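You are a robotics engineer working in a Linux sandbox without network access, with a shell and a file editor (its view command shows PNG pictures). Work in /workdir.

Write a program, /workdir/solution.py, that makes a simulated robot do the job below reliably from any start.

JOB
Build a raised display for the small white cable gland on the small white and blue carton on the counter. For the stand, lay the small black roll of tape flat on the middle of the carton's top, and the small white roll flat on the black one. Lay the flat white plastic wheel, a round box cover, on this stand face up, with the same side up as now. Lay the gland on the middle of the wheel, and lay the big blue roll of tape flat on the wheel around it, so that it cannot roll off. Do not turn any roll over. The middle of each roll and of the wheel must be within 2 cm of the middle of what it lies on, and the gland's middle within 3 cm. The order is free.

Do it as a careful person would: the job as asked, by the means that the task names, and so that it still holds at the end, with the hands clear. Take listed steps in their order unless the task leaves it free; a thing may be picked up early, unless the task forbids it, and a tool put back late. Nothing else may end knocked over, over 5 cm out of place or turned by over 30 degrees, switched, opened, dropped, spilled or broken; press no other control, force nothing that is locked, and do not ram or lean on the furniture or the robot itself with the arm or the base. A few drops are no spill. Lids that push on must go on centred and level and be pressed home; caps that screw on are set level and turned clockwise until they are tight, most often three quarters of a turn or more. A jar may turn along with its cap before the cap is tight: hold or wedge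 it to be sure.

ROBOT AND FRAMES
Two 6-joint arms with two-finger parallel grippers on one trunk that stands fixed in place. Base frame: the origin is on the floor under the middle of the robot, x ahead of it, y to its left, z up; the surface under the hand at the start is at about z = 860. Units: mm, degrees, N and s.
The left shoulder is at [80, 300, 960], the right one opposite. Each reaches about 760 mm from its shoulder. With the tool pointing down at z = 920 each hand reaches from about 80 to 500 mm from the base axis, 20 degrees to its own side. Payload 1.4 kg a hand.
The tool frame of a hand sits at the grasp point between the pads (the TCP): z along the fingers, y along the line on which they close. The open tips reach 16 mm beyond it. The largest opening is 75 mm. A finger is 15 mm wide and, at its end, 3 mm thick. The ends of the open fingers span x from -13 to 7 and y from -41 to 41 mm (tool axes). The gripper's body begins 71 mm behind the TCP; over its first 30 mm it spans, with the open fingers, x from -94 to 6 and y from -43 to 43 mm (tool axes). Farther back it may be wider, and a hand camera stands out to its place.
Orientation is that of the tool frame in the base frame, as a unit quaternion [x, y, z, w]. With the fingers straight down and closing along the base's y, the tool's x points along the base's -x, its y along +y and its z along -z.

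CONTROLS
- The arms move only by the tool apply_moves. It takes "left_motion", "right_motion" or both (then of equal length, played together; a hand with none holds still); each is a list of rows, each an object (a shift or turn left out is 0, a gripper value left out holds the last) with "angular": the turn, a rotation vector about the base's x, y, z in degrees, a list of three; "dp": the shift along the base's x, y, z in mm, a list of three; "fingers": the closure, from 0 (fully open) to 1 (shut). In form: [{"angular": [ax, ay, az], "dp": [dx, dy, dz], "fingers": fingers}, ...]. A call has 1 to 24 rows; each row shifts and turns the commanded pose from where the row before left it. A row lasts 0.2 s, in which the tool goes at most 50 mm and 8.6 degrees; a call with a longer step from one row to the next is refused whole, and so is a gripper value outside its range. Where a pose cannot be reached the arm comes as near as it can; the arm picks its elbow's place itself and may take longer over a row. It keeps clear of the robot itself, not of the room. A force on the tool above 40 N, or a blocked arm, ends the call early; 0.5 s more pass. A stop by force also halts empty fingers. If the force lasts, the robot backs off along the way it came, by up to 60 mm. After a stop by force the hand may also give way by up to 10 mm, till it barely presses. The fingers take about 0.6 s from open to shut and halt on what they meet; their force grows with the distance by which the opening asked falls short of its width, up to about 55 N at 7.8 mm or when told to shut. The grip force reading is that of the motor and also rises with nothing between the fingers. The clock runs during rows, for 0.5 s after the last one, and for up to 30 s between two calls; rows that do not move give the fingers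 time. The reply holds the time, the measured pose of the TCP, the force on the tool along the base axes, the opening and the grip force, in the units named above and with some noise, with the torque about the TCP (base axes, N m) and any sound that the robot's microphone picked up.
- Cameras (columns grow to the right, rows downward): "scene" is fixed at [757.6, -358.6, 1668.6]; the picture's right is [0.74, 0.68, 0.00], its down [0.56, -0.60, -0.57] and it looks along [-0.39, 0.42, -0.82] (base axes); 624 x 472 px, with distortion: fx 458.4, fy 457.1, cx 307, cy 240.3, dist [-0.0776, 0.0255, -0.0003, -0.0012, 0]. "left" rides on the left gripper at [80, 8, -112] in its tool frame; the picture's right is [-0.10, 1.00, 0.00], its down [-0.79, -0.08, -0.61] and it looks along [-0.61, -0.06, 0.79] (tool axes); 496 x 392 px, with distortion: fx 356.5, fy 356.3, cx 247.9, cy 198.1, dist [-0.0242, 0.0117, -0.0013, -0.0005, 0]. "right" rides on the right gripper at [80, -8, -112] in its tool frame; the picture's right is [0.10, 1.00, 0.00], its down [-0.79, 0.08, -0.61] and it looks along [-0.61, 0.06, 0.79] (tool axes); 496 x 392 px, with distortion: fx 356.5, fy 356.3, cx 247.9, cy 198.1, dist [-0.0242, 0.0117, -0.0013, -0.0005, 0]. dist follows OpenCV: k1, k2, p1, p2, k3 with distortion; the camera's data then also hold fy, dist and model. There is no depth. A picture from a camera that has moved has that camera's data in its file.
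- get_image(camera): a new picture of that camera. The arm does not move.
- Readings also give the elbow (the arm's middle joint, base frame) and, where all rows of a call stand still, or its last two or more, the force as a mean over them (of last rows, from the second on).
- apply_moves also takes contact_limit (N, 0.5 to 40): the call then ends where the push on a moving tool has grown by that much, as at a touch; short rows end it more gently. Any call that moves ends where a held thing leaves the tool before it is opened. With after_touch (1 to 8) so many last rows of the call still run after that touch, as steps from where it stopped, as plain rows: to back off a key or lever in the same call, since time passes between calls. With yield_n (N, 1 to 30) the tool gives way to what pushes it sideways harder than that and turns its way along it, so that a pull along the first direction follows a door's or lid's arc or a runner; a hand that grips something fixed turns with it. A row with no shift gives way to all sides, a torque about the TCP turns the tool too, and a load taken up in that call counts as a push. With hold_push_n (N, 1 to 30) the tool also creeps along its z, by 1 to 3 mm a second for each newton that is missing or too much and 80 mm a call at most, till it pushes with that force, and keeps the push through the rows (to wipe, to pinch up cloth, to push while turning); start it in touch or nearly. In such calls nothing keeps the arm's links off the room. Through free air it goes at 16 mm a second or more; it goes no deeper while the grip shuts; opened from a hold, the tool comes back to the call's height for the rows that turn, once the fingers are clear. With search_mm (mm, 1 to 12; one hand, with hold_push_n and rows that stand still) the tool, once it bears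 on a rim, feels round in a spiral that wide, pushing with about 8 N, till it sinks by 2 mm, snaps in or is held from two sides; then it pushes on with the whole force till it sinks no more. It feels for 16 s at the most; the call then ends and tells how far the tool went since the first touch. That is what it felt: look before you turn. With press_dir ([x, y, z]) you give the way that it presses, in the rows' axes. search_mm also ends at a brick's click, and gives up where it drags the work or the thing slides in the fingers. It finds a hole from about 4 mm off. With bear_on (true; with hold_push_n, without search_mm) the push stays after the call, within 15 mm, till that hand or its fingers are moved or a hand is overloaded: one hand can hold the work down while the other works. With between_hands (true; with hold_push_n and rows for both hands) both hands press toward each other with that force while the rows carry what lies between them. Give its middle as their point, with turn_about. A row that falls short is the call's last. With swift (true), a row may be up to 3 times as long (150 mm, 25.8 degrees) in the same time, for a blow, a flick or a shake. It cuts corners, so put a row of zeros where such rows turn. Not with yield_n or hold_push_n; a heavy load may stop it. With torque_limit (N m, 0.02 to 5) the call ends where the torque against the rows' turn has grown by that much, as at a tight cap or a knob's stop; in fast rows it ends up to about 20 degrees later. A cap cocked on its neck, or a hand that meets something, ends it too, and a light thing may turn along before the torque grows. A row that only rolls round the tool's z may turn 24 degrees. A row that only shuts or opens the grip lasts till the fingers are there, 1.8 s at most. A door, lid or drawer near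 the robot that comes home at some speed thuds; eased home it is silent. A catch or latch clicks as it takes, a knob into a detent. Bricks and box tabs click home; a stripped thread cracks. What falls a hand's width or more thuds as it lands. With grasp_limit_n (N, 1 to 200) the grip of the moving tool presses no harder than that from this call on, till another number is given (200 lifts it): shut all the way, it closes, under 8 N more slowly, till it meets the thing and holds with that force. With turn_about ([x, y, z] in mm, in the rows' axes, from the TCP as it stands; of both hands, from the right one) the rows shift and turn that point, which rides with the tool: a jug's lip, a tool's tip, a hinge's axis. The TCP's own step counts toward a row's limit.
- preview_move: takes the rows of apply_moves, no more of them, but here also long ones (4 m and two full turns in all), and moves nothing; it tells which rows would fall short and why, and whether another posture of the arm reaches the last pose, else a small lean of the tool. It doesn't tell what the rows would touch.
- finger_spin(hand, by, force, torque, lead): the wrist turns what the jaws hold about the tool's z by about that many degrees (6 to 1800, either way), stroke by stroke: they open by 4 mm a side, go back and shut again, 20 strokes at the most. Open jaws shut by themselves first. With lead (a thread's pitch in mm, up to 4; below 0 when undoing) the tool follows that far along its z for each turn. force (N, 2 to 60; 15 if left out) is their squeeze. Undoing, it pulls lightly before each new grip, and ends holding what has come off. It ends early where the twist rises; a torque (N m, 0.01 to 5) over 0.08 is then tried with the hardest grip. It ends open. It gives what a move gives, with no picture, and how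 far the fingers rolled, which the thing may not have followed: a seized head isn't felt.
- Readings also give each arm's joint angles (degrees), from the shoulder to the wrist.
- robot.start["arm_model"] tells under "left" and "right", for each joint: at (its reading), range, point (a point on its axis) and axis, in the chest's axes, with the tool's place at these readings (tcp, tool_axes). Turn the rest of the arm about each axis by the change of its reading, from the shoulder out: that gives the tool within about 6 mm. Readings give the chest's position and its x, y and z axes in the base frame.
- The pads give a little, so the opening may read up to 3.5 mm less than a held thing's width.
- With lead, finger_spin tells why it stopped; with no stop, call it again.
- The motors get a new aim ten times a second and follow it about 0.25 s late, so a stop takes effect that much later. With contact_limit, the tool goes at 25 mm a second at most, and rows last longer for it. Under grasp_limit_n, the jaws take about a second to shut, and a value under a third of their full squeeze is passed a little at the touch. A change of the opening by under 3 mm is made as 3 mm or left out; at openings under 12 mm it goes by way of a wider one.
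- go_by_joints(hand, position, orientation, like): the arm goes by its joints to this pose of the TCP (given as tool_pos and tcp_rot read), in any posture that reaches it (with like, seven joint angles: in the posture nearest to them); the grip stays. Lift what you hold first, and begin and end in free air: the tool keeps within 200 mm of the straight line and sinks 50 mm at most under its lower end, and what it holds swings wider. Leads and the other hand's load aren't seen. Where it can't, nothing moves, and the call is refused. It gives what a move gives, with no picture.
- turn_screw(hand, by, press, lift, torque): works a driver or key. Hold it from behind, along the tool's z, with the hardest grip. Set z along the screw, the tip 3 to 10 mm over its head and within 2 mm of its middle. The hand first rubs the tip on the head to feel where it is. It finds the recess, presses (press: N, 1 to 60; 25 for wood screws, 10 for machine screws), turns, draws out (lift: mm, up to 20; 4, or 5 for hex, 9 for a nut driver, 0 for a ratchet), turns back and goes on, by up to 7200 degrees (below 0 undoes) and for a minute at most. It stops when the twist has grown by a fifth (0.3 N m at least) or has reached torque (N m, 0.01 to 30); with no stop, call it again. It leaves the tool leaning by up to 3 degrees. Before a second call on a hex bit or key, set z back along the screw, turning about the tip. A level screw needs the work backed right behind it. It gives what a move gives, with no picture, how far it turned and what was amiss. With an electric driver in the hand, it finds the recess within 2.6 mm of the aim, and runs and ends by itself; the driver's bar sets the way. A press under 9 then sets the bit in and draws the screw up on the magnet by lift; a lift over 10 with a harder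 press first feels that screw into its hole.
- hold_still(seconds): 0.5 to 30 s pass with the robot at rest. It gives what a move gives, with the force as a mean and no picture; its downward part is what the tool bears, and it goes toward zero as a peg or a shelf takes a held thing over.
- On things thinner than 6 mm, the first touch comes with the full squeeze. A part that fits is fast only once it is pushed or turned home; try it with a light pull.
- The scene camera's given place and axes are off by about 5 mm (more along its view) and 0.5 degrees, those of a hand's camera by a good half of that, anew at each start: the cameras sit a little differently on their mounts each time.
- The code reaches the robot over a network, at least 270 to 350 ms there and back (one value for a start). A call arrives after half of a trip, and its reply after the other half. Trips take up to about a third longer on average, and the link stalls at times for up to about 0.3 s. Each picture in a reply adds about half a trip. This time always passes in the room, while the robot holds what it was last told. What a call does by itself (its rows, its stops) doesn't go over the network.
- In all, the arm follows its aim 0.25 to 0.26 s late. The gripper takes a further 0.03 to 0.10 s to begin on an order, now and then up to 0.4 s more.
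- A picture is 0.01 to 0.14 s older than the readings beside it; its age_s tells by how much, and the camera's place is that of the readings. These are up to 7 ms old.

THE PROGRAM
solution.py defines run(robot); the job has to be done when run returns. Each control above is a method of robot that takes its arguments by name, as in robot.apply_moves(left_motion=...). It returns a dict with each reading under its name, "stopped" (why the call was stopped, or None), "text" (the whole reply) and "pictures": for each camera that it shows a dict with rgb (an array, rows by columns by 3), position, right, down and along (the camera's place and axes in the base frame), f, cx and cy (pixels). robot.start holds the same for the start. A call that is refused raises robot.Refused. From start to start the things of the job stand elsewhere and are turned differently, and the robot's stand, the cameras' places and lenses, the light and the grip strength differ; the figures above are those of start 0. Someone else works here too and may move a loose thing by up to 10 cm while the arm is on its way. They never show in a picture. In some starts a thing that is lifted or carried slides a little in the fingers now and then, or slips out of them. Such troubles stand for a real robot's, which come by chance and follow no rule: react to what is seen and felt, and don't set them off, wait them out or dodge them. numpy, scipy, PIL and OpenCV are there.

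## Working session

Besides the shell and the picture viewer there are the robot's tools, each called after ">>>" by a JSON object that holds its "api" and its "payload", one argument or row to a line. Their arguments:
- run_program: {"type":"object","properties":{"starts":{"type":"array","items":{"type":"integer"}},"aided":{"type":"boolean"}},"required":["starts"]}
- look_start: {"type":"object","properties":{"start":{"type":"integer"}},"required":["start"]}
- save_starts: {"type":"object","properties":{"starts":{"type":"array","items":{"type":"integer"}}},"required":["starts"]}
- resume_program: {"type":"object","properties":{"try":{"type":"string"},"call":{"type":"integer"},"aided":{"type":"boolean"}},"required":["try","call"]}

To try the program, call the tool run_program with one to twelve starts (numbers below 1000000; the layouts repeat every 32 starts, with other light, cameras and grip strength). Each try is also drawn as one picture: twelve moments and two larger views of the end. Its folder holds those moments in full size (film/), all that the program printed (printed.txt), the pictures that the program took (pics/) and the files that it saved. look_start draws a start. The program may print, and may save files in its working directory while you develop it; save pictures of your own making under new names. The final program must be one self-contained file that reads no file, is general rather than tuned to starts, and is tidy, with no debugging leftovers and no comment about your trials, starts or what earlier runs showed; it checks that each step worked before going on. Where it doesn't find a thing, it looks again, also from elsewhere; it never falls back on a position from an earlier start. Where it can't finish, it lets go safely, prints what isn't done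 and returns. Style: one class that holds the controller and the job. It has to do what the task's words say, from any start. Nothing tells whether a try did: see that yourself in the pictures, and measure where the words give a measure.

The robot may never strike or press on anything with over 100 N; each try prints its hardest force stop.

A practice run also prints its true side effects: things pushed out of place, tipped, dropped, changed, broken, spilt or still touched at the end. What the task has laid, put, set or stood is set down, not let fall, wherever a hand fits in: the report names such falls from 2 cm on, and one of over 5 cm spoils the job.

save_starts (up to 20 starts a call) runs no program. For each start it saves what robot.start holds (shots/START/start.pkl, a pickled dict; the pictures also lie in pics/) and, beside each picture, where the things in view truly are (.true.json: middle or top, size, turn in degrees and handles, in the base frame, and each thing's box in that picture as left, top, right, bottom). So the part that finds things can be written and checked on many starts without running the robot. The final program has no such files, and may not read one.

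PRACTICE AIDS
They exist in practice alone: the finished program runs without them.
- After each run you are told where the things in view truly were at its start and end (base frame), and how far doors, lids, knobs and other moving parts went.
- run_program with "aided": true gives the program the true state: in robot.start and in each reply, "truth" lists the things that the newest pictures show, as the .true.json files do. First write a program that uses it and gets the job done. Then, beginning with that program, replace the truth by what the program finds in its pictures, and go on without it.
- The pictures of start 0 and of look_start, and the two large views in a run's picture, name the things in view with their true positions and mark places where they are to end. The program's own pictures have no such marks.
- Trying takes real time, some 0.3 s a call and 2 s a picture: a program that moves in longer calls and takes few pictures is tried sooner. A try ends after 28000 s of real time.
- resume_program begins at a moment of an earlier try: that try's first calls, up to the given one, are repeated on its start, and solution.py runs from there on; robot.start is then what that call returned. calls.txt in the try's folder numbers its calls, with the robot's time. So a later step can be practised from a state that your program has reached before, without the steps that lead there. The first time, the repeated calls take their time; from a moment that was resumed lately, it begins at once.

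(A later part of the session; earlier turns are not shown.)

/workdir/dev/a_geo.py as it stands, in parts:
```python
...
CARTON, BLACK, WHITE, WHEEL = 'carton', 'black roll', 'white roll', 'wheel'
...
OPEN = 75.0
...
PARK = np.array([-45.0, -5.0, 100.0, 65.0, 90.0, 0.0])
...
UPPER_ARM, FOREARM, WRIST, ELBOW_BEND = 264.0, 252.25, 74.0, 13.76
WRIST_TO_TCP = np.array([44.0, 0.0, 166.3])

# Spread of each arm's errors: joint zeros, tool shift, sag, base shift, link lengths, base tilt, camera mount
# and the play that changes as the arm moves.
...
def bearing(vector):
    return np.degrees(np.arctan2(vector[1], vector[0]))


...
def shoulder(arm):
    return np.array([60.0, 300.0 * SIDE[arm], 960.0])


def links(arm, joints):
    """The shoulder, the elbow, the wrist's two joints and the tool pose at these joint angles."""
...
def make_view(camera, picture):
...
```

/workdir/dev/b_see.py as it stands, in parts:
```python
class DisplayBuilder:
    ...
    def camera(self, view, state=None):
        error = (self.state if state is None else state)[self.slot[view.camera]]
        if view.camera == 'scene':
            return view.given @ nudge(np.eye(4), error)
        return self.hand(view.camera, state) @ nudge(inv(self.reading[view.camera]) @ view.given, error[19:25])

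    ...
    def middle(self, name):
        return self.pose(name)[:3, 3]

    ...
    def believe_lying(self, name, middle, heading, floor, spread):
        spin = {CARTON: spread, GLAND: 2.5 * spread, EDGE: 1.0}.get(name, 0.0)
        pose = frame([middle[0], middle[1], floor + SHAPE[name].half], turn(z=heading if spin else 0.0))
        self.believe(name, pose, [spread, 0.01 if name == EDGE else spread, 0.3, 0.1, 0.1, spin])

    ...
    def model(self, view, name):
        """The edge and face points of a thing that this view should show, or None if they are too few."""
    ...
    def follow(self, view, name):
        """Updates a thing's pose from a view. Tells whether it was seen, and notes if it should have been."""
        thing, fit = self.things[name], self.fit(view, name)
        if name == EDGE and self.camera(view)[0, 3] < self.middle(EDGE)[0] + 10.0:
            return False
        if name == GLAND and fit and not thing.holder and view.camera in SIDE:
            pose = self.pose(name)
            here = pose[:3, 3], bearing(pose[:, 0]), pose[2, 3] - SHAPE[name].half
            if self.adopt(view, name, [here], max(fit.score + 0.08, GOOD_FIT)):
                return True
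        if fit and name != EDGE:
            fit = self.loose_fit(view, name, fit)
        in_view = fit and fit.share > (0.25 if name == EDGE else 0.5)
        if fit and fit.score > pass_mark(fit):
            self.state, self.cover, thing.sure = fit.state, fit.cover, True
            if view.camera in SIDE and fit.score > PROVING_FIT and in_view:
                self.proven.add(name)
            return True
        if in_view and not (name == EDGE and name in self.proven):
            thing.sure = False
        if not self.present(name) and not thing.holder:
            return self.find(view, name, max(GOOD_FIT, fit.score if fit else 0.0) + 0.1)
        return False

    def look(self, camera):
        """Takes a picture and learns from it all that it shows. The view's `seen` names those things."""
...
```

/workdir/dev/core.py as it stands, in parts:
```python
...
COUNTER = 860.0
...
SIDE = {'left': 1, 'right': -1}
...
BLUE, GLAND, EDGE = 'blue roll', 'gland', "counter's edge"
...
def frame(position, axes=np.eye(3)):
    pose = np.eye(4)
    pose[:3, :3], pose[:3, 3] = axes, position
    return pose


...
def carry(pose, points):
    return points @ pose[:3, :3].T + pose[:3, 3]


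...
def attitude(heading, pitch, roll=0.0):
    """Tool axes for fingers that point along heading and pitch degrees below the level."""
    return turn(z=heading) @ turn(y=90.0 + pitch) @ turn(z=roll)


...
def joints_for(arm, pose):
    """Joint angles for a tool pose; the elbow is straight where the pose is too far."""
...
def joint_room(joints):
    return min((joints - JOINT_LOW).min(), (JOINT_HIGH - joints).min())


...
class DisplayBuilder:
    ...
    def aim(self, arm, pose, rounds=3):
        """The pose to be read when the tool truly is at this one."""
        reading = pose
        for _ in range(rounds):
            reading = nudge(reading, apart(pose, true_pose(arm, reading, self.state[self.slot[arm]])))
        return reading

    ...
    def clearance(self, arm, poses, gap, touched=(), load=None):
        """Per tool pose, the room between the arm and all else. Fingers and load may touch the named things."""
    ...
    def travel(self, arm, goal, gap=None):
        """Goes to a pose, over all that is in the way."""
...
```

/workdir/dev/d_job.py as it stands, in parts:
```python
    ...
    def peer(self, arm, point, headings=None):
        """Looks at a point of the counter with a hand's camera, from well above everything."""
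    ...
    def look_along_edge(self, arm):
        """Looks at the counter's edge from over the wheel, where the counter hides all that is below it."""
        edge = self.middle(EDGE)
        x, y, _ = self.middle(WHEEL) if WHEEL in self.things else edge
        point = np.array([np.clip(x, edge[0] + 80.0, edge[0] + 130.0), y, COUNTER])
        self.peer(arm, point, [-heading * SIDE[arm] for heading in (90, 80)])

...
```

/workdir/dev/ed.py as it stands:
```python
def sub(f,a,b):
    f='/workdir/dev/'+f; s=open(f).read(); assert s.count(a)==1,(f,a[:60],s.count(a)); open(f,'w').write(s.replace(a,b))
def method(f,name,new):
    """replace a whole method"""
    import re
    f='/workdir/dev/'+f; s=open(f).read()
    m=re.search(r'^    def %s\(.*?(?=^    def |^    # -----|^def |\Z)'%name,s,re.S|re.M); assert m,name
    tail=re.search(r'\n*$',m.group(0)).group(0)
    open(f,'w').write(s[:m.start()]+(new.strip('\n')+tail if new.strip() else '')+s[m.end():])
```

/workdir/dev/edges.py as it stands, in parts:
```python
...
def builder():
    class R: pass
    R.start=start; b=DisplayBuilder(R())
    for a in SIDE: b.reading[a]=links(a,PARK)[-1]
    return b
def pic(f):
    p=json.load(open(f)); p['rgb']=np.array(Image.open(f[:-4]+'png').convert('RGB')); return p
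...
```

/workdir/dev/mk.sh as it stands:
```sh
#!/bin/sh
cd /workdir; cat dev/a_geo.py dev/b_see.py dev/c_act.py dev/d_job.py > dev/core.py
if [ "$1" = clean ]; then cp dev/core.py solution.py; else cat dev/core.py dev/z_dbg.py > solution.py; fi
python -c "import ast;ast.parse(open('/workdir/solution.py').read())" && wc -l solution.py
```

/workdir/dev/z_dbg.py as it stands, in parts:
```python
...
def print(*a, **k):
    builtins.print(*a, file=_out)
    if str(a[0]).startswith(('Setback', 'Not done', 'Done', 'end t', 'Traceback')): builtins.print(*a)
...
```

```bash
cd /workdir; cat dev/c_act.py
```

```text
    # ---------------------------------------------------------------- moving

    def held_by(self, arm):
        return next((name for name, thing in self.things.items() if thing.holder == arm), None)

    def grip_on(self, name):
        """The pose of a held thing in the tool frame."""
        return nudge(self.things[name].pose, self.state[self.slot[name]])

    def aim(self, arm, pose, rounds=3):
        """The pose to be read when the tool truly is at this one."""
        reading = pose
        for _ in range(rounds):
            reading = nudge(reading, apart(pose, true_pose(arm, reading, self.state[self.slot[arm]])))
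        return reading

    def within_reach(self, arm, pose):
        """The pose, drawn in towards the shoulder and leant as far as the joints demand."""
        reading = self.aim(arm, pose)
        if joint_room(joints_for(arm, reading)) > 2:
            return pose
        joints = np.clip(joints_for(arm, drawn_in(arm, reading, JOINT_LOW[2] + 2)), JOINT_LOW, JOINT_HIGH)
        return true_pose(arm, links(arm, joints)[-1], self.state[self.slot[arm]])

    def rows_along(self, arm, commands):
        steps = [apart(after, before) for before, after in zip([self.command[arm]] + commands, commands)]
        return [{'dp': step[:3].tolist(), 'angular': step[3:].tolist()} for step in steps]

    def play(self, arm, commands, gap=None, **options):
        """Runs through the commanded poses, and fails if the arm is stopped or loses what it holds."""
        commands = [drawn_in(arm, command, JOINT_LOW[2] - 5) for command in commands + commands[-1:]]
        for first in range(0, len(commands), 24):
            part = commands[first:first + 24]
            rows, path = self.rows_along(arm, part), [self.command[arm]] + part
            if gap is not None:
                rows[0]['fingers'] = float(np.clip(1 - gap / OPEN, 0, 1))
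            reply = self.robot.apply_moves(**{arm + '_motion': rows}, **options)
            self.take_readings(reply)
            self.command[arm], trouble = part[-1], reply['stopped']
            short = re.search(r'out of reach.*?row (\d+).*?short by ([\d.]+) mm', reply['text'])
            if short:
                asked = path[int(short[1])]
                back = apart(path[int(short[1]) - 1], asked)
                self.command[arm] = nudge(asked, back * min(float(short[2]) / (norm(back[:3]) + 1e-6), 1.0))
                trouble = trouble or norm(apart(commands[-1], self.command[arm])) > 6.0 and 'out of reach'
            if reply['stopped']:
                self.command[arm] = self.reading[arm]
            name = self.held_by(arm)
            if name and self.gap[arm] < GRIP[name].held[0]:
                del self.things[name]
                raise RuntimeError(f'the {name} slipped out of the fingers')
            if trouble:
                raise RuntimeError(f'the {arm} arm stopped short: {trouble}')

    def steer(self, arm, command, speed, **options):
        """Moves the commanded pose in a straight line, by at most `speed` mm a row."""
        start = self.command[arm]
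        step = apart(command, start)
        count = int(max(norm(step[:3]) / speed, norm(step[3:]) / 4.0)) + 1
        self.play(arm, [nudge(start, step * part) for part in np.arange(1, count + 1) / count], **options)

    def glide(self, arm, pose, speed=10.0):
        """A short straight move that carries the arm's present lag along."""
        lead = np.clip(apart(self.command[arm], self.reading[arm]), -MOST_LEAD, MOST_LEAD)
        self.steer(arm, nudge(self.aim(arm, pose), lead), speed)

    def rise(self, arm, height, speed=10.0):
        self.steer(arm, self.aim(arm, self.within_reach(arm, shifted(self.hand(arm), height * UP))), speed)

    def settle(self, arm, pose, tolerance=1.2, tries=6):
        """Works against the joints' friction till the tool is at the pose; gives the distance that is left."""
        goal, before = self.aim(arm, pose), None
        first = apart(self.command[arm], goal)
        for attempt in range(tries + 1):
            error = apart(goal, self.reading[arm])
            if attempt == tries or (abs(error[:3]).max() < tolerance and norm(error[3:]) < tolerance):
                return norm(error[:3])
            stuck = before is not None and norm(error - before) < 0.3 * norm(error)
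            lead = apart(self.command[arm], goal) + (1.3 if stuck else 0.75) * error
            command = nudge(goal, np.clip(np.clip(lead, first - MORE_LEAD, first + MORE_LEAD), -MOST_LEAD, MOST_LEAD))
            if joint_room(joints_for(arm, drawn_in(arm, command, JOINT_LOW[2]))) < -4:
                return norm(error[:3])
            self.steer(arm, command, 6.0)
            before = error

    def touch_down(self, arm, pose):
        """Lowers the tool in small steps till it is at the pose or stops following; gives the height that is left."""
        slack = 20.0
        while True:
            error = apart(pose, self.hand(arm))
            if error[2] > -0.5 or slack <= 0:
                return -error[2]
            step = 0.5 * np.clip(error, -3.0, 3.0) * (error[2] < -3.0)
            step[2] = np.clip(error[2], -3.0, -1.5)
            self.steer(arm, nudge(self.command[arm], step), 3.0)
            sunk = apart(pose, self.hand(arm))[2] - error[2]
            slack = np.clip(-1.5 * error[2], 4.0, 18.0) if sunk > -0.4 * step[2] else slack + step[2]

    def set_fingers(self, arm, gap, **options):
        self.play(arm, [self.command[arm]] * 4, gap, **options)

    def clearance(self, arm, poses, gap, touched=(), load=None):
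        """Per tool pose, the room between the arm and all else. Fingers and load may touch the named things."""
        held = load and load[0]
        others = self.solids(held, *touched) + self.obstacles
        near = np.vstack([(FINGER_POINTS + [0, gap / 2, 0]) * [1, side, 1] for side in (-1, 1)])
        if held:
            near = np.vstack([near, *(carry(load[1], underside(held) * [part, part, 1]) for part in (1.0, 0.5))])
        balls, radii = [], np.r_[HAND_BALLS[:, 3], 42.0, 42.0, 38.0, 36.0]
        for pose in poses:
            _, elbow, knuckle, wrist, _ = links(arm, joints_for(arm, pose))
            balls.append(np.vstack([carry(pose, HAND_BALLS[:, :3] * [1, SIDE[arm], 1]), wrist, knuckle,
                                    0.75 * knuckle + 0.25 * elbow, (knuckle + elbow) / 2]))
        room = distance(np.array(balls), self.solids(held) + self.obstacles + [TRUNK]) - radii
        return np.minimum(room.min(1), distance(np.array([carry(pose, near) for pose in poses]), others).min(1))

    def swing(self, arm, start, end):
        """Commanded poses that take the joints evenly from one to the other."""
        first, last = joints_for(arm, start), joints_for(arm, end)
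        count = 1
        while True:
            poses = [links(arm, joints)[-1] for joints in np.linspace(first, last, count + 1)]
            steps = np.array([apart(after, before) for before, after in zip(poses, poses[1:])])
            longest = max(norm(steps[:, :3], axis=1).max() / 28.0, norm(steps[:, 3:], axis=1).max() / 6.0)
            if longest <= 1:
                return poses[1:]
            count = max(count + 1, int(count * longest))

    def travel(self, arm, goal, gap=None):
        """Goes to a pose, over all that is in the way."""
        start, name = self.hand(arm), self.held_by(arm)
        load = name and (name, self.grip_on(name))
        upper, error = max(start[2, 3], goal[2, 3]), self.state[self.slot[arm]]
        best, margin = None, -np.inf
        for level in (None, *(upper + extra for extra in (0, 25, 50, 80, 110, 150))):
            vias = [self.within_reach(arm, shifted(end, (level - end[2, 3]) * UP)) for end in (start, goal)
                    if level and level > end[2, 3] + 5]
            stops = [self.command[arm]] + [self.aim(arm, pose) for pose in vias + [goal]]
            legs = [self.swing(arm, first, last) for first, last in zip(stops, stops[1:])]
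            path = [start] + [true_pose(arm, command, error) for leg in legs for command in leg]
            room = self.clearance(arm, path, max(self.gap[arm], gap or 0), load=load)
            ends = [end_room - 3 + 0.25 * np.array([norm(pose[:3, 3] - end[:3, 3]) for pose in path])
                    for end, end_room in ((start, room[0]), (goal, room[-1]))]
            spare = (room - np.minimum(np.minimum(*ends), 28.0)).min()
            if spare > margin + 2:
                best, margin = [command for leg in legs for command in leg + leg[-1:]], spare
            if margin >= 0:
                break
        self.play(arm, best, gap)

    def park(self, arm):
        home = links(arm, PARK)[-1]
        if norm(apart(home, self.reading[arm])) > 30:
            self.travel(arm, true_pose(arm, home, self.state[self.slot[arm]]))

    # ---------------------------------------------------------------- planning

    def strain(self, arm, poses, gap, touched=(), load=None, passed=()):
        """The cost of using these tool poses and of passing by those; infinite where one is too far or collides."""
        if min(joint_room(joints_for(arm, pose)) for pose in poses) < -14:
            return np.inf
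        slack = min(joint_room(joints_for(arm, self.aim(arm, pose, 1))) for pose in poses)
        room = self.clearance(arm, [*poses, *passed], gap, touched, load).min() if slack > 0 else -1.0
        return 0.25 * max(12.0 - slack, 0) + 0.4 * max(14.0 - room, 0) if room > 2.5 else np.inf

    def support_of(self, name):
        floor = self.middle(name)[2] - SHAPE[name].half
        return next((other for other in self.things if other != name and abs(self.top(other) - floor) < 3), EDGE)

    def grips(self, arm, name, pose):
        """Ways to take a thing that lies at this pose: (cost, kind of grip, tool pose in the thing's frame)."""
        shape, ahead = SHAPE[name], bearing(pose[:3, 3] - shoulder(arm))
        if name == WHEEL:
            pinches = product(range(-75, 76, 15), (8, 15, 22, 28, 34), range(-30, 31, 10), (-90, 90))
            for heading, pitch, around, roll in pinches:
                if abs(heading - around) <= 45 and abs(heading - ahead) <= 50 and heading * roll <= 0:
                    rim = pose[:3, 3] - shape.radius * towards(around) - shape.half * UP
                    tcp = rim + attitude(heading, pitch) @ [-5.0 - 0.42 * pitch, 0.0, WHEEL_BITE - 16.0]
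                    cost = 0.1 * pitch + 0.02 * abs(heading - around) + 0.02 * abs(heading - ahead)
                    yield cost, (pitch, roll, heading - around), inv(pose) @ frame(tcp, attitude(heading, pitch, roll))
            return
        headings = ahead + np.array([0, 8, -8, 18, -18, 30, -30, 45, -45, 60, -60])
        if name == GLAND:
            headings = bearing(pose[:, 0]) + np.add.outer([0, 180], [0, 12, -12, 24, -24]).ravel()
        for heading, pitch in product(headings, (15, 20, 25, 29, 32, 35, 37, 39, 42, 45, 50, 56, 64, 75)):
            sin, cos = np.sin(np.radians(pitch)), np.cos(np.radians(pitch))
            axes, tip = attitude(heading, pitch), 16 * sin + 6 * cos
            cost = 0.12 * abs(pitch - 45) + 0.03 * abs((heading - ahead + 180) % 360 - 180)
            if name == BLUE:
                low = np.interp(pitch, (20, 38), (12.0, 6.0))
                along = ((2 * shape.half - low - tip + 8.0 / cos) * cos / sin - 16.0) / 2
                ways = [(along, side * (shape.radius + shape.bore) / 2) for side in (-1, 1)] if pitch > 18 else []
            else:
                low, ways = 4.5, [(-6.0, 0.0), (8.0, 0.0)][:2 if name == GLAND else 1]
                cost += 3.0 * abs(axes[:, 1] @ pose[:3, 0]) / 0.2 if name == GLAND else 0.0
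            for along, across in ways:
                tcp = pose[:3, 3] + along * towards(heading) + across * axes[:, 1] + (low + tip - shape.half) * UP
                yield cost + 0.5 * (name == GLAND and along > 0), (pitch, along, across), inv(pose) @ frame(tcp, axes)

    def way_out(self, name, tool):
        """The poses by which the open hand leaves a thing; it comes to it the other way round."""
        if name == WHEEL:
            tool = shifted(tool, -(WHEEL_BITE + 13.0) * tool[:3, 2])
            return [tool, shifted(tool, HOVER * UP)]
        return [shifted(tool, 0.7 * HOVER * UP)]

    def grip_cost(self, arm, name, tool, support):
        poses, gap = [tool] + self.way_out(name, tool), GRIP[name].opening
        if name == WHEEL:
            return self.strain(arm, poses, gap, [name]) + self.strain(arm, [tool], 24.0, [name])
        column = [shifted(tool, height * UP) for height in (50.0, 75.0, 100.0)]
        return self.strain(arm, poses, gap, [support] + [name] * (name != BLUE), passed=column)

    def laying_pose(self, arm, name, grip, spot, style):
        """The tool pose at which a thing, held like this, comes down on a spot."""
        (veer, lean, lift, short), shape = style, SHAPE[name]
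        ahead, level = bearing(spot - shoulder(arm)), inv(grip)
        height = shape.half + lift + 0.8 * shape.radius * abs(np.sin(np.radians(lean)))
        axes = turn(z=ahead + veer) @ turn(y=-lean) @ turn(z=-bearing(level[:, 2]))
        return frame(spot + height * UP - short * towards(ahead), axes) @ level

    def best_laying(self, arm, name, grip, spot, base):
        """The cost and the style (veer, lean, height of release, way short of the spot) of the best way to lay it."""
        best, most = (np.inf, None), GRIP[name].lean + (SLID_LEAN if self.things[name].holder else 0)
        gap = min(OPEN, np.mean(GRIP[name].held) + GRIP[name].release)
        styles = product((0, 8, -8, 18, -18, 30, -30, 45, -45), range(-min(most, 6), most + 1, 3),
                         (0.0, 4.0, 8.0) if name == GLAND else (0.0,), (0.0,) if name == GLAND else (0.0, 5.0))
        for cost, style in sorted((np.abs(style) @ [0.03, 0.45, 0.5, 0.5], style) for style in styles):
            if cost >= best[0]:
                break
            tool = self.laying_pose(arm, name, grip, spot, style)
            poses = [tool, shifted(tool, 0.7 * HOVER * UP)] + self.way_out(name, tool)[:name == WHEEL]
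            cost += self.strain(arm, poses, gap, [base], (name, grip))
            best = (cost, style) if cost < best[0] else best
        return best

    def place_for(self, name):
        """The spot on the stand where a thing belongs: its base's middle, drawn a little towards the carton's."""
        middle = self.middle(BLUE if name == GLAND else BASE_OF[name])
        if name != GLAND and CARTON in self.things:
            middle = middle + np.clip(0.6 * (self.middle(CARTON) - middle), -4.0, 4.0)
        return np.r_[middle[:2], self.top(BASE_OF[name])]

    def ways_to_move(self, name, spot, base, known):
        """Grips that take a thing to a spot, cheapest first: (cost, arm, grip). `known` keeps the costs of laying."""
        pose, support, ways = self.pose(name), self.support_of(name), []
        options = sorted(((cost, arm, kind, tool) for arm in SIDE for cost, kind, tool in self.grips(arm, name, pose)),
                         key=lambda option: option[0])
        for cost, arm, kind, tool in options:
            if ways and name != WHEEL and cost >= min(way[0] for way in ways):
                break
            if known.get((arm, kind), 0.0) < np.inf:
                cost += self.grip_cost(arm, name, pose @ tool, support)
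                if cost < np.inf and (arm, kind) not in known:
                    known[arm, kind] = self.best_laying(arm, name, inv(tool), spot, base)[0]
                if cost + known.get((arm, kind), 0.0) < np.inf:
                    ways.append((cost + known[arm, kind], arm, tool))
        return sorted(ways, key=lambda way: way[0])

    def suppose(self, places, question, heading=0.0):
        """Answers a question as if the named things lay on these spots."""
        kept = dict(self.things), self.state.copy(), self.cover.copy()
        for name, spot in places.items():
            self.believe_lying(name, spot, heading, spot[2], 1.0)
        try:
            return question()
        finally:
            self.things, self.state, self.cover = kept

    def stand_before(self, name):
        """The spots of the things that still have to go on the stand before this one."""
        places, floor = {}, self.top(CARTON)
        for other in list(BASE_OF)[:list(BASE_OF).index(name)]:
            if self.offset(other) == np.inf:
                places[other] = np.r_[self.middle(CARTON)[:2], floor]
            floor += 2 * SHAPE[other].half
        return places

    def free_spots(self, name, clear_of):
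        """Spots of the counter to set a thing down on: between the arms, or nearby and off another thing's lane."""
        edge, radius = self.middle(EDGE)[0], SHAPE[name].radius
        spots = np.array([(edge + radius + x, y, COUNTER) for x in (20, 55, 100, 160) for y in range(-330, 331, 30)])
        room = np.minimum(self.room_for(name, spots + 3.0 * UP), distance(spots, self.obstacles) - radius)
        free = norm((spots - self.middle(CARTON))[:, :2], axis=1) > CROWDING.get(name, 0.0) + 5.0
        if clear_of is None:
            return sorted(spots[free & (room > 22.0)], key=lambda spot: abs(spot[1]) + 0.3 * spot[0])
        free &= (room > 45.0) & (abs(spots[:, 1] - self.middle(clear_of)[1]) > 150.0)
        return sorted(spots[free], key=lambda spot: norm(spot - self.middle(name)))

    def plan(self, name, clear_of=None):
        """A thing's next move: (name, arm, grip, spot), with a spot of the counter if it has to go there first."""
        stand, known = self.stand_before(name), {}
        root = min(map(shoulder, SIDE), key=lambda point: norm(point - self.middle(name)))

        def ways_up():
            return self.ways_to_move(name, self.place_for(name), BASE_OF[name], known)

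        ways = [] if clear_of else ways_up()
        best = (*ways[0], None) if ways else (np.inf,)
        direct = best[0]
        if direct > DETOUR + 5 and not (ways and name in self.handled):
            for spot in self.free_spots(name, clear_of)[:40]:
                onward = self.suppose({**stand, name: spot}, ways_up, bearing(spot - root))
                there = self.ways_to_move(name, spot, EDGE, {}) if onward and DETOUR + onward[0][0] < best[0] else []
                if there and DETOUR + onward[0][0] + there[0][0] < best[0]:
                    best = (DETOUR + onward[0][0] + there[0][0], *there[0][1:], spot)
                if best[0] < min(direct, DETOUR + 14):
                    break
        return (name, *best[1:]) if best[0] < np.inf else None

    def plan_room(self, name, reach):
        """A move that takes a neighbour away from a thing; `reach` tells for each how near is too near."""
        lying = [other for other in reach if other not in (name, WHEEL) and self.present(other)]
        gaps = {other: norm((self.middle(other) - self.middle(name))[:2]) - reach[other] for other in lying}
        near = [other for other in sorted(gaps, key=gaps.get) if gaps[other] < 0 and self.support_of(other) == EDGE]
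        return next(filter(None, (self.plan(other, clear_of=name) for other in near)), None)

    def plan_pinch(self):
        """(cost, arm, grip) of the best pinch on the wheel's overhanging rim that keeps clear of the robot itself."""
        for cost, arm, tool in self.ways_to_move(WHEEL, self.place_for(WHEEL), BASE_OF[WHEEL], {})[:25]:
            pinch = self.pose(WHEEL) @ tool
            before, above = self.way_out(WHEEL, pinch)
            high = joints_for(arm, self.aim(arm, shifted(above, 70.0 * UP)))
            path = [links(arm, joints)[-1] for joints in np.linspace(joints_for(arm, self.command[arm]), high, 9)[1:]]
            path += [self.aim(arm, shifted(pose, [-4.0, 0.0, -7.0])) for pose in (above, before, pinch)]
            if 'fall short' not in self.robot.preview_move(**{arm + '_motion': self.rows_along(arm, path)})['text']:
                return cost, arm, tool
        return np.inf, None, None

    def inset(self):
        """How far the wheel's middle lies inside the counter's edge."""
        return carry(inv(self.pose(EDGE)), self.middle(WHEEL))[0]

    def overhanging(self):
        return self.inset() < WHEEL_INSET + 6.0

    def hook_pose(self, wheel, heading, pitch):
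        """The tool pose with both fingertips just above the counter, against the far rim of a wheel at this place."""
        axes = attitude(heading, pitch)
        reach = np.sqrt(SHAPE[WHEEL].radius ** 2 - GRIP[WHEEL].opening ** 2 / 4) + 3.0
        height = COUNTER + 1.0 - (FINGER_POINTS @ axes[2]).min()
        return frame(np.r_[(wheel + reach * towards(heading))[:2], height], axes)

    def plan_pull(self):
        """The arm, heading and pitch with which to draw the wheel to the counter's edge, if there is a way."""
        wheel, best = self.middle(WHEEL), (np.inf,)
        for heading in (0, 12, -12, 24, -24, 36, -36, 50, -50, 62, -62):
            end = wheel - (self.inset() - WHEEL_INSET) / np.cos(np.radians(heading)) * towards(heading)
            path = np.linspace(wheel, end, 8)
            room = np.minimum(self.room_for(WHEEL, path), distance(path, self.obstacles) - SHAPE[WHEEL].radius)
            if 0.1 * abs(heading) > best[0] - 5 or room[1:].min() < min(room[0], 5.0):
                continue
            pulls, places = [], [wheel + 11.0 * towards(heading), *path[3::2]]
            for arm, pitch in product(SIDE, (80, 72, 64, 56, 48, 42)):
                poses = [self.hook_pose(place, heading, pitch) for place in places]
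                poses += [shifted(pose, HOVER * UP) for pose in (poses[0], poses[-1])]
                cost = self.strain(arm, poses, GRIP[WHEEL].opening, [WHEEL, EDGE]) + 0.1 * (80 - pitch + abs(heading))
                pulls.append((cost + 0.02 * abs(bearing(wheel - shoulder(arm)) - heading), arm, heading, pitch))
            if min(pulls)[0] < best[0]:
                pinch = self.suppose({WHEEL: np.r_[end[:2], COUNTER]}, self.plan_pinch)[0]
                best = min(best, (min(pulls)[0] + pinch, *min(pulls)[1:]))
        return best[1:] if best[0] < np.inf else None
```

```bash
cd /workdir; cat dev/edges3.py; echo ------; cat /tmp/vp.py; echo -----; cat dev/edges2.py; echo ----; cat dev/z_dbg.py; echo ---; cat dev/brief.sh; diff dev/good_v23.py dev/core.py
```

```text
import sys; sys.path.insert(0,'/workdir/dev')
from edges import *
seen=set(); out=[]
for r in sorted(glob.glob('/workdir/runs/0[23]*_start*')):
    k=r.split('start')[-1]
    fs=[f for f in sorted(glob.glob(r+'/pics/*scene.json')) if '/000' not in f]
    if k in seen or not fs or '027' in r: continue
    seen.add(k); b=builder(); v=make_view('scene',pic(fs[0])); ok=b.find(v,EDGE,GOOD_FIT+.1); s=profile(b,v); x=PLAN_X[0]
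    true=max(x[i] for i in range(1,170) if s[i]>=s[max(i-4,0):i+5].max() and s[i]>0.7)
    out.append('%s:%+.0f'%(k,b.middle(EDGE)[0]-true) if ok else k+':NONE')
print(' '.join(out))
# viewpoints
for edge in (325,340,390,440,460):
    for y in (-270,-170,-70,30):
        row=[]
        for arm in SIDE:
            b=builder(); b.believe_lying(EDGE,[edge,0],0,COUNTER,3); b.believe_lying(WHEEL,[edge+80,y],0,COUNTER,3)
            got=[]; b.travel=lambda a,p,g: got.append(p); b.look=lambda a:None; b.look_along_edge(arm)
            row.append('%4.0f'%(carry(got[0],np.array([80,8*SIDE[arm],-112.]))[0]-edge) if got else 'none')
        print(edge,y,*row,end=' | ')
    print()
------
import sys; sys.path.insert(0,'/workdir/dev')
from edges import *
for edge in (320,390,440,470):
  for dx in (55,80):
    row=[]
    for y in (-300,-200,-100,0,100,200):
        arm='left'; b=builder(); b.believe_lying(EDGE,[edge,0],0,COUNTER,3)
        got=[]; b.travel=lambda a,p,g: got.append(p); b.look=lambda a:None; b.peer(arm,np.array([edge+dx,y,COUNTER]),[-90,-80,-72])
        if got:
            c=carry(got[0],np.array([80,8,-112.])); row.append('y%d: %3.0f h%.0f p%.0f'%(y,c[0]-edge,bearing(got[0][:,2]),np.degrees(np.arcsin(-got[0][2,2]))))
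        else: row.append('y%d: none'%y)
    print(edge,dx,' | '.join(row))
-----
import sys,glob,os; sys.path.insert(0,'/workdir/dev')
from ov import *
for r in sorted(glob.glob('/workdir/runs/0[23]*_start*/log.pkl')):
    name=r.split('/')[-2]; L=load(name); out=[]
    for i,e in enumerate(L):
        if e[0]=='scene' or EDGE not in e[2]['things']: continue
        b=rebuild(e); v=make_view(e[0],e[1]); c=b.camera(v)
        if c[0,3]<b.middle(EDGE)[0]+10: continue
        f=b.fit(v,EDGE)
        if f: out.append('%d%s:%.2f/%.2f(%+.0f)'%(i,e[0][0],f.score,f.share,(f.state-b.state)[b.slot[EDGE][0]]))
    print(name[4:],' '.join(out[:7]).replace('0.','.'))
----


import pickle, time, copy, traceback
import builtins
_out = open('detail.txt', 'w', buffering=1)
def print(*a, **k):
    builtins.print(*a, file=_out)
    if str(a[0]).startswith(('Setback', 'Not done', 'Done', 'end t', 'Traceback')): builtins.print(*a)
np.set_printoptions(precision=1, suppress=True, linewidth=220)
SHORT = {CARTON: 'ca', BLACK: 'bk', WHITE: 'wt', WHEEL: 'wh', BLUE: 'bu', GLAND: 'gl', EDGE: 'ed', 'left': 'fi', 'right': 'fi'}
class Tap:
    def __init__(s, r): s.r = r; s.start = r.start; s.Refused = r.Refused; s.last = None; s.t = 0; s.calls = 0; s.truth = r.start.get('truth')
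    def __getattr__(s, k):
        def f(**kw):
            o = getattr(s.r, k)(**kw); s.calls += 1; s.t = o.get('time_s', s.t)
            if k == 'get_image': s.last = o['pictures'][kw['camera']]; s.truth = o.get('truth')
            if k == 'preview_move' and 'fall short' in o['text']: print('    preview:', o['text'][:160].replace('\n', ' '))
            if k == 'apply_moves':
                odd = [l for l in o['text'].split('\n') if not l.startswith(('left_', 'right_', 'chest', 'time_s')) and 'joints allow' not in l and 'so far' not in l]
                if odd: print('    !!', s.calls, odd)
            return o
        return f
class Debug(DisplayBuilder):
    log = []; fits = {}
    def true_of(s, n):
        T = s.robot.truth
        if not T or n == EDGE: return None
        key = {CARTON: 'network plug box', BLUE: 'masking tape', WHEEL: 'white junction box cover', GLAND: 'cable gland'}.get(n, 'insulating tape')
        c = [np.array(t['centre'], float) for t in T if t['name'] == key]
        if not c: return None
        c = min(c, key=lambda c: norm(c - s.middle(n)))
        nut = [np.array(t['centre'], float) for t in T if t['name'] == 'gland nut']
        if n == GLAND and nut: c = c + (nut[0] - c) * 7.5 / 30
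        return c
    def fit(s, view, name):
        f = super().fit(view, name)
        if f and f.score > (s.fits.get(name) or (-9,))[0]: s.fits[name] = (f.score, f.share)
        return f
    def follow(s, view, name):
        s.fits.pop(name, None)
        r = super().follow(view, name); s.done[name] = s.fits.get(name); return r
    def look(s, camera):
        s.done = {}; s.fits.clear(); pre = copy.deepcopy({k: v for k, v in s.__dict__.items() if k not in ('robot', 'done')}); t0 = time.process_time()
        v = super().look(camera)
        s.log.append((camera, s.robot.last, pre, s.robot.truth)); out = []
        for n in SEARCH_ORDER:
            f = s.done.get(n) or (s.fits.get(n) if n in v.seen else None)
            if f or n in v.seen:
                t = s.true_of(n) if n in s.things else None
                out.append(SHORT[n] + ('+' if n in v.seen else '-') + (f'{f[0]:.2f}/{f[1]:.1f}'.replace('0.', '.') if f else '') + ('' if t is None or n not in v.seen else '(%.0f,%.0f,%.0f)' % tuple(s.middle(n) - t)))
        print(f'  #{len(s.log)-1} c{s.robot.calls} {camera[0]}', *out, f'{time.process_time()-t0:.1f}s'); return v
    def settle(s, arm, pose, **k):
        c = s.robot.calls; e0 = apart(s.hand(arm), pose)[:3]; r = super().settle(arm, pose, **k)
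        print(f'     settle z{pose[2,3]:.0f} {e0} n{s.robot.calls-c} {apart(s.hand(arm), pose)} lead{apart(s.command[arm], s.reading[arm])[:3]}'); return r
    def pick(s, arm, name, grip):
        T = s.pose(name) @ grip; print(f'PICK c{s.robot.calls} t{s.robot.t:.0f} {name} {arm} at {s.middle(name)} h{bearing(T[:,2]):.0f} p{-np.degrees(np.arcsin(T[2,2])):.0f}')
        r = super().pick(arm, name, grip); print('     gap', s.gap[arm], 'grip', s.grip_on(name)[:3, 3]); return r
    def touch_down(s, arm, pose):
        c = s.robot.calls; r = super().touch_down(arm, pose); print(f'     touch n{s.robot.calls-c} {apart(s.hand(arm), pose)} lead{apart(s.command[arm], s.reading[arm])[:3]}'); return r
    def check_load(s, arm, name):
        r = super().check_load(arm, name); print('     load', s.gap[arm], s.state[s.slot[name]], 'sd', np.sqrt(np.diag(s.cover)[s.slot[name]])); return r
    def release(s, arm, name, floor):
        T = s.hand(arm); print(f'RELEASE c{s.robot.calls} {name} at {s.middle(name)} h{bearing(T[:,2]):.0f} p{-np.degrees(np.arcsin(T[2,2])):.0f}'); super().release(arm, name, floor)
    def plan_pull(s):
        r = super().plan_pull(); print(f'PULL c{s.robot.calls}', r, 'inset %.0f' % s.inset(), 'edge', s.middle(EDGE), bearing(s.pose(EDGE)[:, 0])); return r
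    def steer(s, arm, command, speed, **k):
        super().steer(arm, command, speed, **k)
        if s.dragging: print('       drag', s.hand(arm)[:3, 3], 'lead', apart(s.command[arm], s.reading[arm])[:3], 'inset %.0f' % s.inset())
    dragging = False
    def drag(s, *a):
        s.dragging = True
        try: super().drag(*a)
        finally: s.dragging = False
    def plan_pinch(s):
        r = super().plan_pinch(); print('   pinch', r[:2], 'inset %.0f' % s.inset()); return r
    def map_obstacles(s, v):
        super().map_obstacles(v); print('   obst', [(inv(o[1])[:2, 3].astype(int).tolist(), np.array(o[2]).astype(int).tolist()) for o in s.obstacles])
def run(robot):
    b = Debug(Tap(robot))
    try: b.build()
    except Exception: print('Traceback', traceback.format_exc()[-900:])
    finally:
        plain = lambda pre: {**pre, 'things': {n: vars(t) for n, t in pre['things'].items()}}
        pickle.dump([(c, p, plain(pre), t) for c, p, pre, t in b.log], open('log.pkl', 'wb'))
        print('end t%.0f calls %d cpu %.0f' % (b.robot.t, b.robot.calls, time.process_time()))
---
#!/bin/sh
# brief.sh RUN : the steps of one try
grep "PICK\|DROP\|PULL\|RELEASE\|Setback\|!!\|Not done\|Done\|Trace" /workdir/runs/$1/detail.txt | cut -c1-${2:-150}
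649a650
>             # Lines on the cabinet's front and on the floor appear farther out, so the innermost one is the edge.
650a652
>             score *= PLAN_X > PLAN_X[score >= 0.6 * score.max()].max() - 3 * CELL
675c677,678
<             if fit and fit.share > 0.4 and fit.score > least and fit.score * fit.share ** 0.3 > merit:
---
>             in_view = fit and fit.share > (0.25 if name == EDGE else 0.4)
>             if in_view and fit.score > least and fit.score * fit.share ** 0.3 > merit:
718a722
>         in_view = fit and fit.share > (0.25 if name == EDGE else 0.5)
721c725
<             if view.camera in SIDE and fit.score > PROVING_FIT and fit.share > 0.5:
---
>             if view.camera in SIDE and fit.score > PROVING_FIT and in_view:
724c728
<         if fit and fit.share > 0.5 and name != EDGE:
---
>         if in_view and not (name == EDGE and name in self.proven):
1143a1148,1154
>     def look_along_edge(self, arm):
>         """Looks at the counter's edge from over the wheel, where the counter hides all that is below it."""
>         edge = self.middle(EDGE)
>         x, y, _ = self.middle(WHEEL) if WHEEL in self.things else edge
>         point = np.array([np.clip(x, edge[0] + 80.0, edge[0] + 130.0), y, COUNTER])
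>         self.peer(arm, point, [-heading * SIDE[arm] for heading in (90, 80)])
> 
1161,1162c1172
<                 y = self.middle(WHEEL)[1] if WHEEL in self.things else 0.0
<                 self.peer(arm, np.array([self.middle(EDGE)[0] + 55.0, y, COUNTER]), [-90 * SIDE[arm], -80 * SIDE[arm]])
---
>                 self.look_along_edge(arm)
1196a1207,1210
>         for arm in SIDE:
>             if EDGE in self.things and EDGE not in self.proven:
>                 self.park('left' if arm == 'right' else 'right')
>                 self.look_along_edge(arm)
1347a1362,1363
>         if EDGE not in self.proven:
>             raise RuntimeError(f"the {EDGE} wasn't seen from close by")
```

```bash
cd /workdir; dev/mk.sh; timeout 560 python dev/edges2.py 2>&1 | cut -c1-170
```

```text
1546 solution.py
start32 4l:.99/.41(-1) 8r:.99/.69(+0)
start51 4l:.99/.35(-3) 8r:.97/.76(+0)
start53 4l:.99/.39(-3)
start87 4l:.99/.40(-4) 8r:.99/.74(+0)
start33 4l:.99/.40(-2)
start34 4l:.99/.42(-3) 8r:.99/.72(-0)
start35 4l:.99/.48(-7) 8r:.99/.65(+0)
start36 4l:.99/.45(-5) 8r:.99/.65(+0)
start37 4l:.99/.40(-1) 8r:.99/.71(-0)
start39 4l:.99/.48(-1) 8r:.99/.62(+0)
start40 
start41 4l:.99/.43(-1) 8r:.99/.70(+0)
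start44 8r:.99/.71(+0)
start58 4l:.99/.40(+1)
start64 4l:.99/.40(-8) 8r:.97/.72(+0)
start69 4l:.99/.41(-3) 8r:.99/.71(+0)
start72 
start76 8r:.99/.70(+2)
start115 4l:.99/.36(-1) 8r:.98/.75(+0)
start123 4l:.98/.34(+41) 8r:.06/.78(+1)
```

```bash
cd /workdir; cat > /tmp/vp2.py <<'E'
import sys; sys.path.insert(0,'/workdir/dev')
from edges import *
b=builder()
for edge in (340,390,440,460,480):
    b.believe_lying(EDGE,[edge,0],0,COUNTER,3)
    for arm in SIDE:
        row=[]
        for y in (-300,-200,-100,0,100,200):
            best=(-99,)
            for dx,h,(away,pitch) in product((40,60,80,110,140,180),(90,80,70,60,50),((170, 65), (200, 55), (260, 48), (330, 42), (220, 75))):
                axes=attitude(-h*SIDE[arm],pitch); pose=frame(np.array([edge+dx,y,COUNTER])-away*axes[:,2],axes)
                if joint_room(joints_for(arm,pose))>3:
                    c=carry(pose,np.array([80,8*SIDE[arm],-112.]))[0]-edge
                    best=max(best,(round(c),dx,h,pitch))
            row.append('y%d %s'%(y,best))
        print(edge,arm[0],' '.join(row))
E
python /tmp/vp2.py
```

```text
340 l y-300 (88, 80, 90, 42) y-200 (122, 180, 80, 42) y-100 (134, 180, 80, 48) y0 (145, 180, 80, 55) y100 (122, 180, 70, 65) y200 (91, 180, 60, 65)
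340 r y-300 (63, 180, 50, 65) y-200 (91, 180, 60, 65) y-100 (122, 180, 70, 65) y0 (145, 180, 80, 55) y100 (134, 180, 80, 48) y200 (122, 180, 80, 42)
390 l y-300 (48, 40, 90, 42) y-200 (82, 140, 80, 42) y-100 (94, 140, 80, 48) y0 (82, 180, 70, 48) y100 (65, 180, 60, 55) y200 (65, 180, 60, 55)
390 r y-300 (29, 180, 50, 55) y-200 (65, 180, 60, 55) y-100 (65, 180, 60, 55) y0 (82, 180, 70, 48) y100 (94, 140, 80, 48) y200 (82, 140, 80, 42)
440 l y-300 (-13, 110, 70, 42) y-200 (22, 80, 80, 42) y-100 (42, 140, 70, 48) y0 (45, 80, 80, 55) y100 (34, 110, 70, 55) y200 (29, 180, 50, 55)
440 r y-300 (-7, 110, 50, 65) y-200 (29, 180, 50, 55) y-100 (34, 110, 70, 55) y0 (45, 80, 80, 55) y100 (42, 140, 70, 48) y200 (22, 80, 80, 42)
460 l y-300 (-43, 80, 70, 42) y-200 (17, 140, 70, 42) y-100 (17, 140, 70, 42) y0 (33, 180, 60, 48) y100 (29, 180, 50, 55) y200 (-5, 110, 60, 55)
460 r y-300 (-37, 80, 50, 65) y-200 (-5, 110, 60, 55) y-100 (29, 180, 50, 55) y0 (33, 180, 60, 48) y100 (17, 140, 70, 42) y200 (17, 140, 70, 42)
480 l y-300 (-63, 60, 70, 42) y-200 (-13, 110, 70, 42) y-100 (-4, 180, 60, 42) y0 (12, 110, 70, 48) y100 (4, 80, 70, 55) y200 (-11, 140, 50, 55)
480 r y-300 (-41, 110, 50, 55) y-200 (-11, 140, 50, 55) y-100 (4, 80, 70, 55) y0 (12, 110, 70, 48) y100 (-4, 180, 60, 42) y200 (-13, 110, 70, 42)
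```

```bash
cd /workdir/dev; python - <<'E'
from ed import *
method('d_job.py','peer','''    def peer(self, arm, point, headings=None, beyond=-np.inf):
        """Looks at a point of the counter with a hand's camera, from well above everything and beyond a given x."""
        ahead = bearing(point - shoulder(arm))
        for (away, pitch), heading in product(((170, 65), (200, 55), (260, 48), (330, 42), (220, 75)),
                                              headings or (ahead, ahead + 25, ahead - 25)):
            axes = attitude(heading, pitch)
            pose = frame(np.r_[point[:2], COUNTER] - away * axes[:, 2], axes)
            usable = carry(pose, CAMERA)[0] > beyond and joint_room(joints_for(arm, self.aim(arm, pose))) > 3
            if usable and self.clearance(arm, [pose], OPEN)[0] > 45:
                self.travel(arm, pose, OPEN)
                self.look(arm)
                return True
        return False
''')
method('d_job.py','look_along_edge','''    def look_along_edge(self, arm):
        """Looks at the counter's edge near the wheel, from over the counter, which hides all that is below it."""
        edge, headings = self.middle(EDGE)[0], [-heading * SIDE[arm] for heading in (90, 80, 70, 60)]
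        x, y, _ = self.middle(WHEEL if WHEEL in self.things else EDGE)
        for across, inset in product((y, 0.0), (np.clip(x - edge, 80.0, 130.0), 55.0, 140.0)):
            if self.peer(arm, np.array([edge + inset, across, COUNTER]), headings, edge + 15.0):
                return
''')
sub('d_job.py','''        if EDGE not in self.proven:
            raise RuntimeError(f"the {EDGE} wasn't seen from close by")
''','')
sub('b_see.py',"self.camera(view)[0, 3] < self.middle(EDGE)[0] + 10.0","self.camera(view)[0, 3] < self.middle(EDGE)[0]")
sub('a_geo.py',"WRIST_TO_TCP = np.array([44.0, 0.0, 166.3])\n","WRIST_TO_TCP = np.array([44.0, 0.0, 166.3])\nCAMERA = np.array([80.0, 0.0, -112.0])\n")
E
cd ..; dev/mk.sh; cat dev/edges.py; cat > /tmp/vp3.py <<'E'
import sys; sys.path.insert(0,'/workdir/dev')
from edges import *
p=pic('/workdir/start0/pics/000_left.json')
for edge in (320,340,390,420,440,460,475):
    for y in (-270,-170,-70,30):
        row=[]
        for arm in SIDE:
            b=builder(); b.believe_lying(EDGE,[edge,0],0,COUNTER,3); b.believe_lying(WHEEL,[edge+80,y],0,COUNTER,3)
            got=[]; b.travel=lambda a,p,g: got.append(p); b.look=lambda a:None; b.look_along_edge(arm)
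            if not got: row.append('none'); continue
            v=make_view(arm,pic('/workdir/start0/pics/000_%s.json'%arm)); v.given=got[0]@inv(b.reading[arm])@v.given; b.reading[arm]=got[0]
            o='left' if arm=='right' else 'right'; b.reading[o]=links(o,PARK)[-1]
            m=b.model(v,EDGE)
            row.append('%3.0f/%.2f'%(b.camera(v)[0,3]-edge, m.share if m else 0))
        print(edge,y,*row,end=' | ')
    print()
E
python /tmp/vp3.py
```

```text
1548 solution.py
import sys,glob,json,pickle,os; sys.path.insert(0,'/workdir/dev')
from core import *
from PIL import Image
start=pickle.load(open(sorted(glob.glob('/workdir/shots/*/start.pkl'))[0],'rb'))
def builder():
    class R: pass
    R.start=start; b=DisplayBuilder(R())
    for a in SIDE: b.reading[a]=links(a,PARK)[-1]
    return b
def pic(f):
    p=json.load(open(f)); p['rgb']=np.array(Image.open(f[:-4]+'png').convert('RGB')); return p
def profile(b,view):
    channels,covered=b.plan_view(view,view.channels,COUNTER)
    field=cv2.GaussianBlur(edge_field(edge_tensor(channels,covered))*covered[...,None],(0,0),0.7)
    best=np.zeros(PLAN_X.shape[1])
    ys=np.arange(-400,400,4.)
    for h in np.arange(-6,6.1,.75):
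        X=(PLAN_X[0][None]-np.tan(np.radians(h))*ys[:,None]-230)/CELL; Y=np.tile((ys[:,None]+560)/CELL,(1,X.shape[1]))
        f=cv2.remap(field[...,0],X.astype(np.float32),Y.astype(np.float32),cv2.INTER_LINEAR); c=cv2.remap(covered.astype(np.float32),X.astype(np.float32),Y.astype(np.float32),cv2.INTER_LINEAR)
        best=np.maximum(best,f.sum(0)/np.maximum(c.sum(0),60))
    return best
if __name__=='__main__':
    seen=set()
    for r in sorted(glob.glob('/workdir/runs/0[23]*_start*')):
        k=r.split('start')[-1]
        fs=[f for f in sorted(glob.glob(r+'/pics/*scene.json')) if '/000' not in f]
        if k in seen or not fs or '027' in r: continue
        seen.add(k); b=builder(); p=pic(fs[0]); v=make_view('scene',p); s=profile(b,v); x=PLAN_X[0]
        pk=[i for i in range(1,170) if s[i]>=s[max(i-4,0):i+5].max() and s[i]>0.13]
        print(k,'cam%d'%p['position'][0],' '.join('%d:%.2f'%(x[i],s[i]) for i in pk).replace('0.','.'))
320 -270 -95/0.00 -98/0.00 | 320 -170 -95/0.00 -123/0.00 | 320 -70 -95/0.00 -97/0.00 | 320 30 -95/0.00 -97/0.00 | 
340 -270 -138/0.00 -98/0.00 | 340 -170 -95/0.00 -123/0.00 | 340 -70 -122/0.00 -97/0.00 | 340 30 -95/0.00 -97/0.00 | 
390 -270 -120/0.00 -123/0.00 | 390 -170 -138/0.00 -148/0.00 | 390 -70 -129/0.00 -123/0.00 | 390 30 -122/0.00 -130/0.00 | 
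420 -270 -129/0.00 -130/0.00 | 420 -170 -138/0.00 -116/0.56 | 420 -70 -129/0.00 -130/0.00 | 420 30 -129/0.00 -130/0.00 | 
440 -270 -129/0.00 -130/0.00 | 440 -170 -129/0.00 -116/0.56 | 440 -70 -138/0.00 -116/0.43 | 440 30 -129/0.00 -130/0.00 | 
460 -270 none none | 460 -170 none -116/0.56 | 460 -70 none -116/0.43 | 460 30 -116/0.40 none | 
475 -270 none none | 475 -170 none none | 475 -70 none none | 475 30 none none | 
```

```bash
cd /workdir; python - <<'E'
import re
s=open('/tmp/vp3.py').read()
s=s.replace("v=make_view(arm,pic('/workdir/start0/pics/000_%s.json'%arm)); v.given=got[0]@inv(b.reading[arm])@v.given;","v=make_view(arm,start['pictures'][arm]); v.given=got[0]@inv(frame(start[arm+'_tool_pos'],Rotation.from_quat(start[arm+'_tcp_rot']).as_matrix()))@v.given;")
open('/tmp/vp3.py','w').write(s)
E
python /tmp/vp3.py
```

```text
320 -270  88/0.22  50/0.79 | 320 -170  88/0.35  54/0.72 | 320 -70  88/0.48  87/0.65 | 320 30  88/0.60  87/0.53 | 
340 -270  34/0.20  50/0.79 | 340 -170  88/0.35  54/0.72 | 340 -70  55/0.43  87/0.65 | 340 30  88/0.60  87/0.53 | 
390 -270  63/0.20  54/0.50 | 390 -170  34/0.33  29/0.76 | 390 -70  45/0.46  54/0.60 | 390 30  55/0.55  45/0.51 | 
420 -270  45/0.55  45/0.55 | 420 -170  34/0.33  24/0.70 | 420 -70  45/0.46  45/0.64 | 420 30  45/0.59  45/0.51 | 
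440 -270  45/0.55  45/0.55 | 440 -170  45/0.55  24/0.70 | 440 -70  34/0.45  24/0.57 | 440 30  45/0.59  45/0.51 | 
460 -270 none none | 460 -170 none  24/0.70 | 460 -70 none  24/0.57 | 460 30  25/0.52 none | 
475 -270 none none | 475 -170 none none | 475 -70 none none | 475 30 none none | 
```

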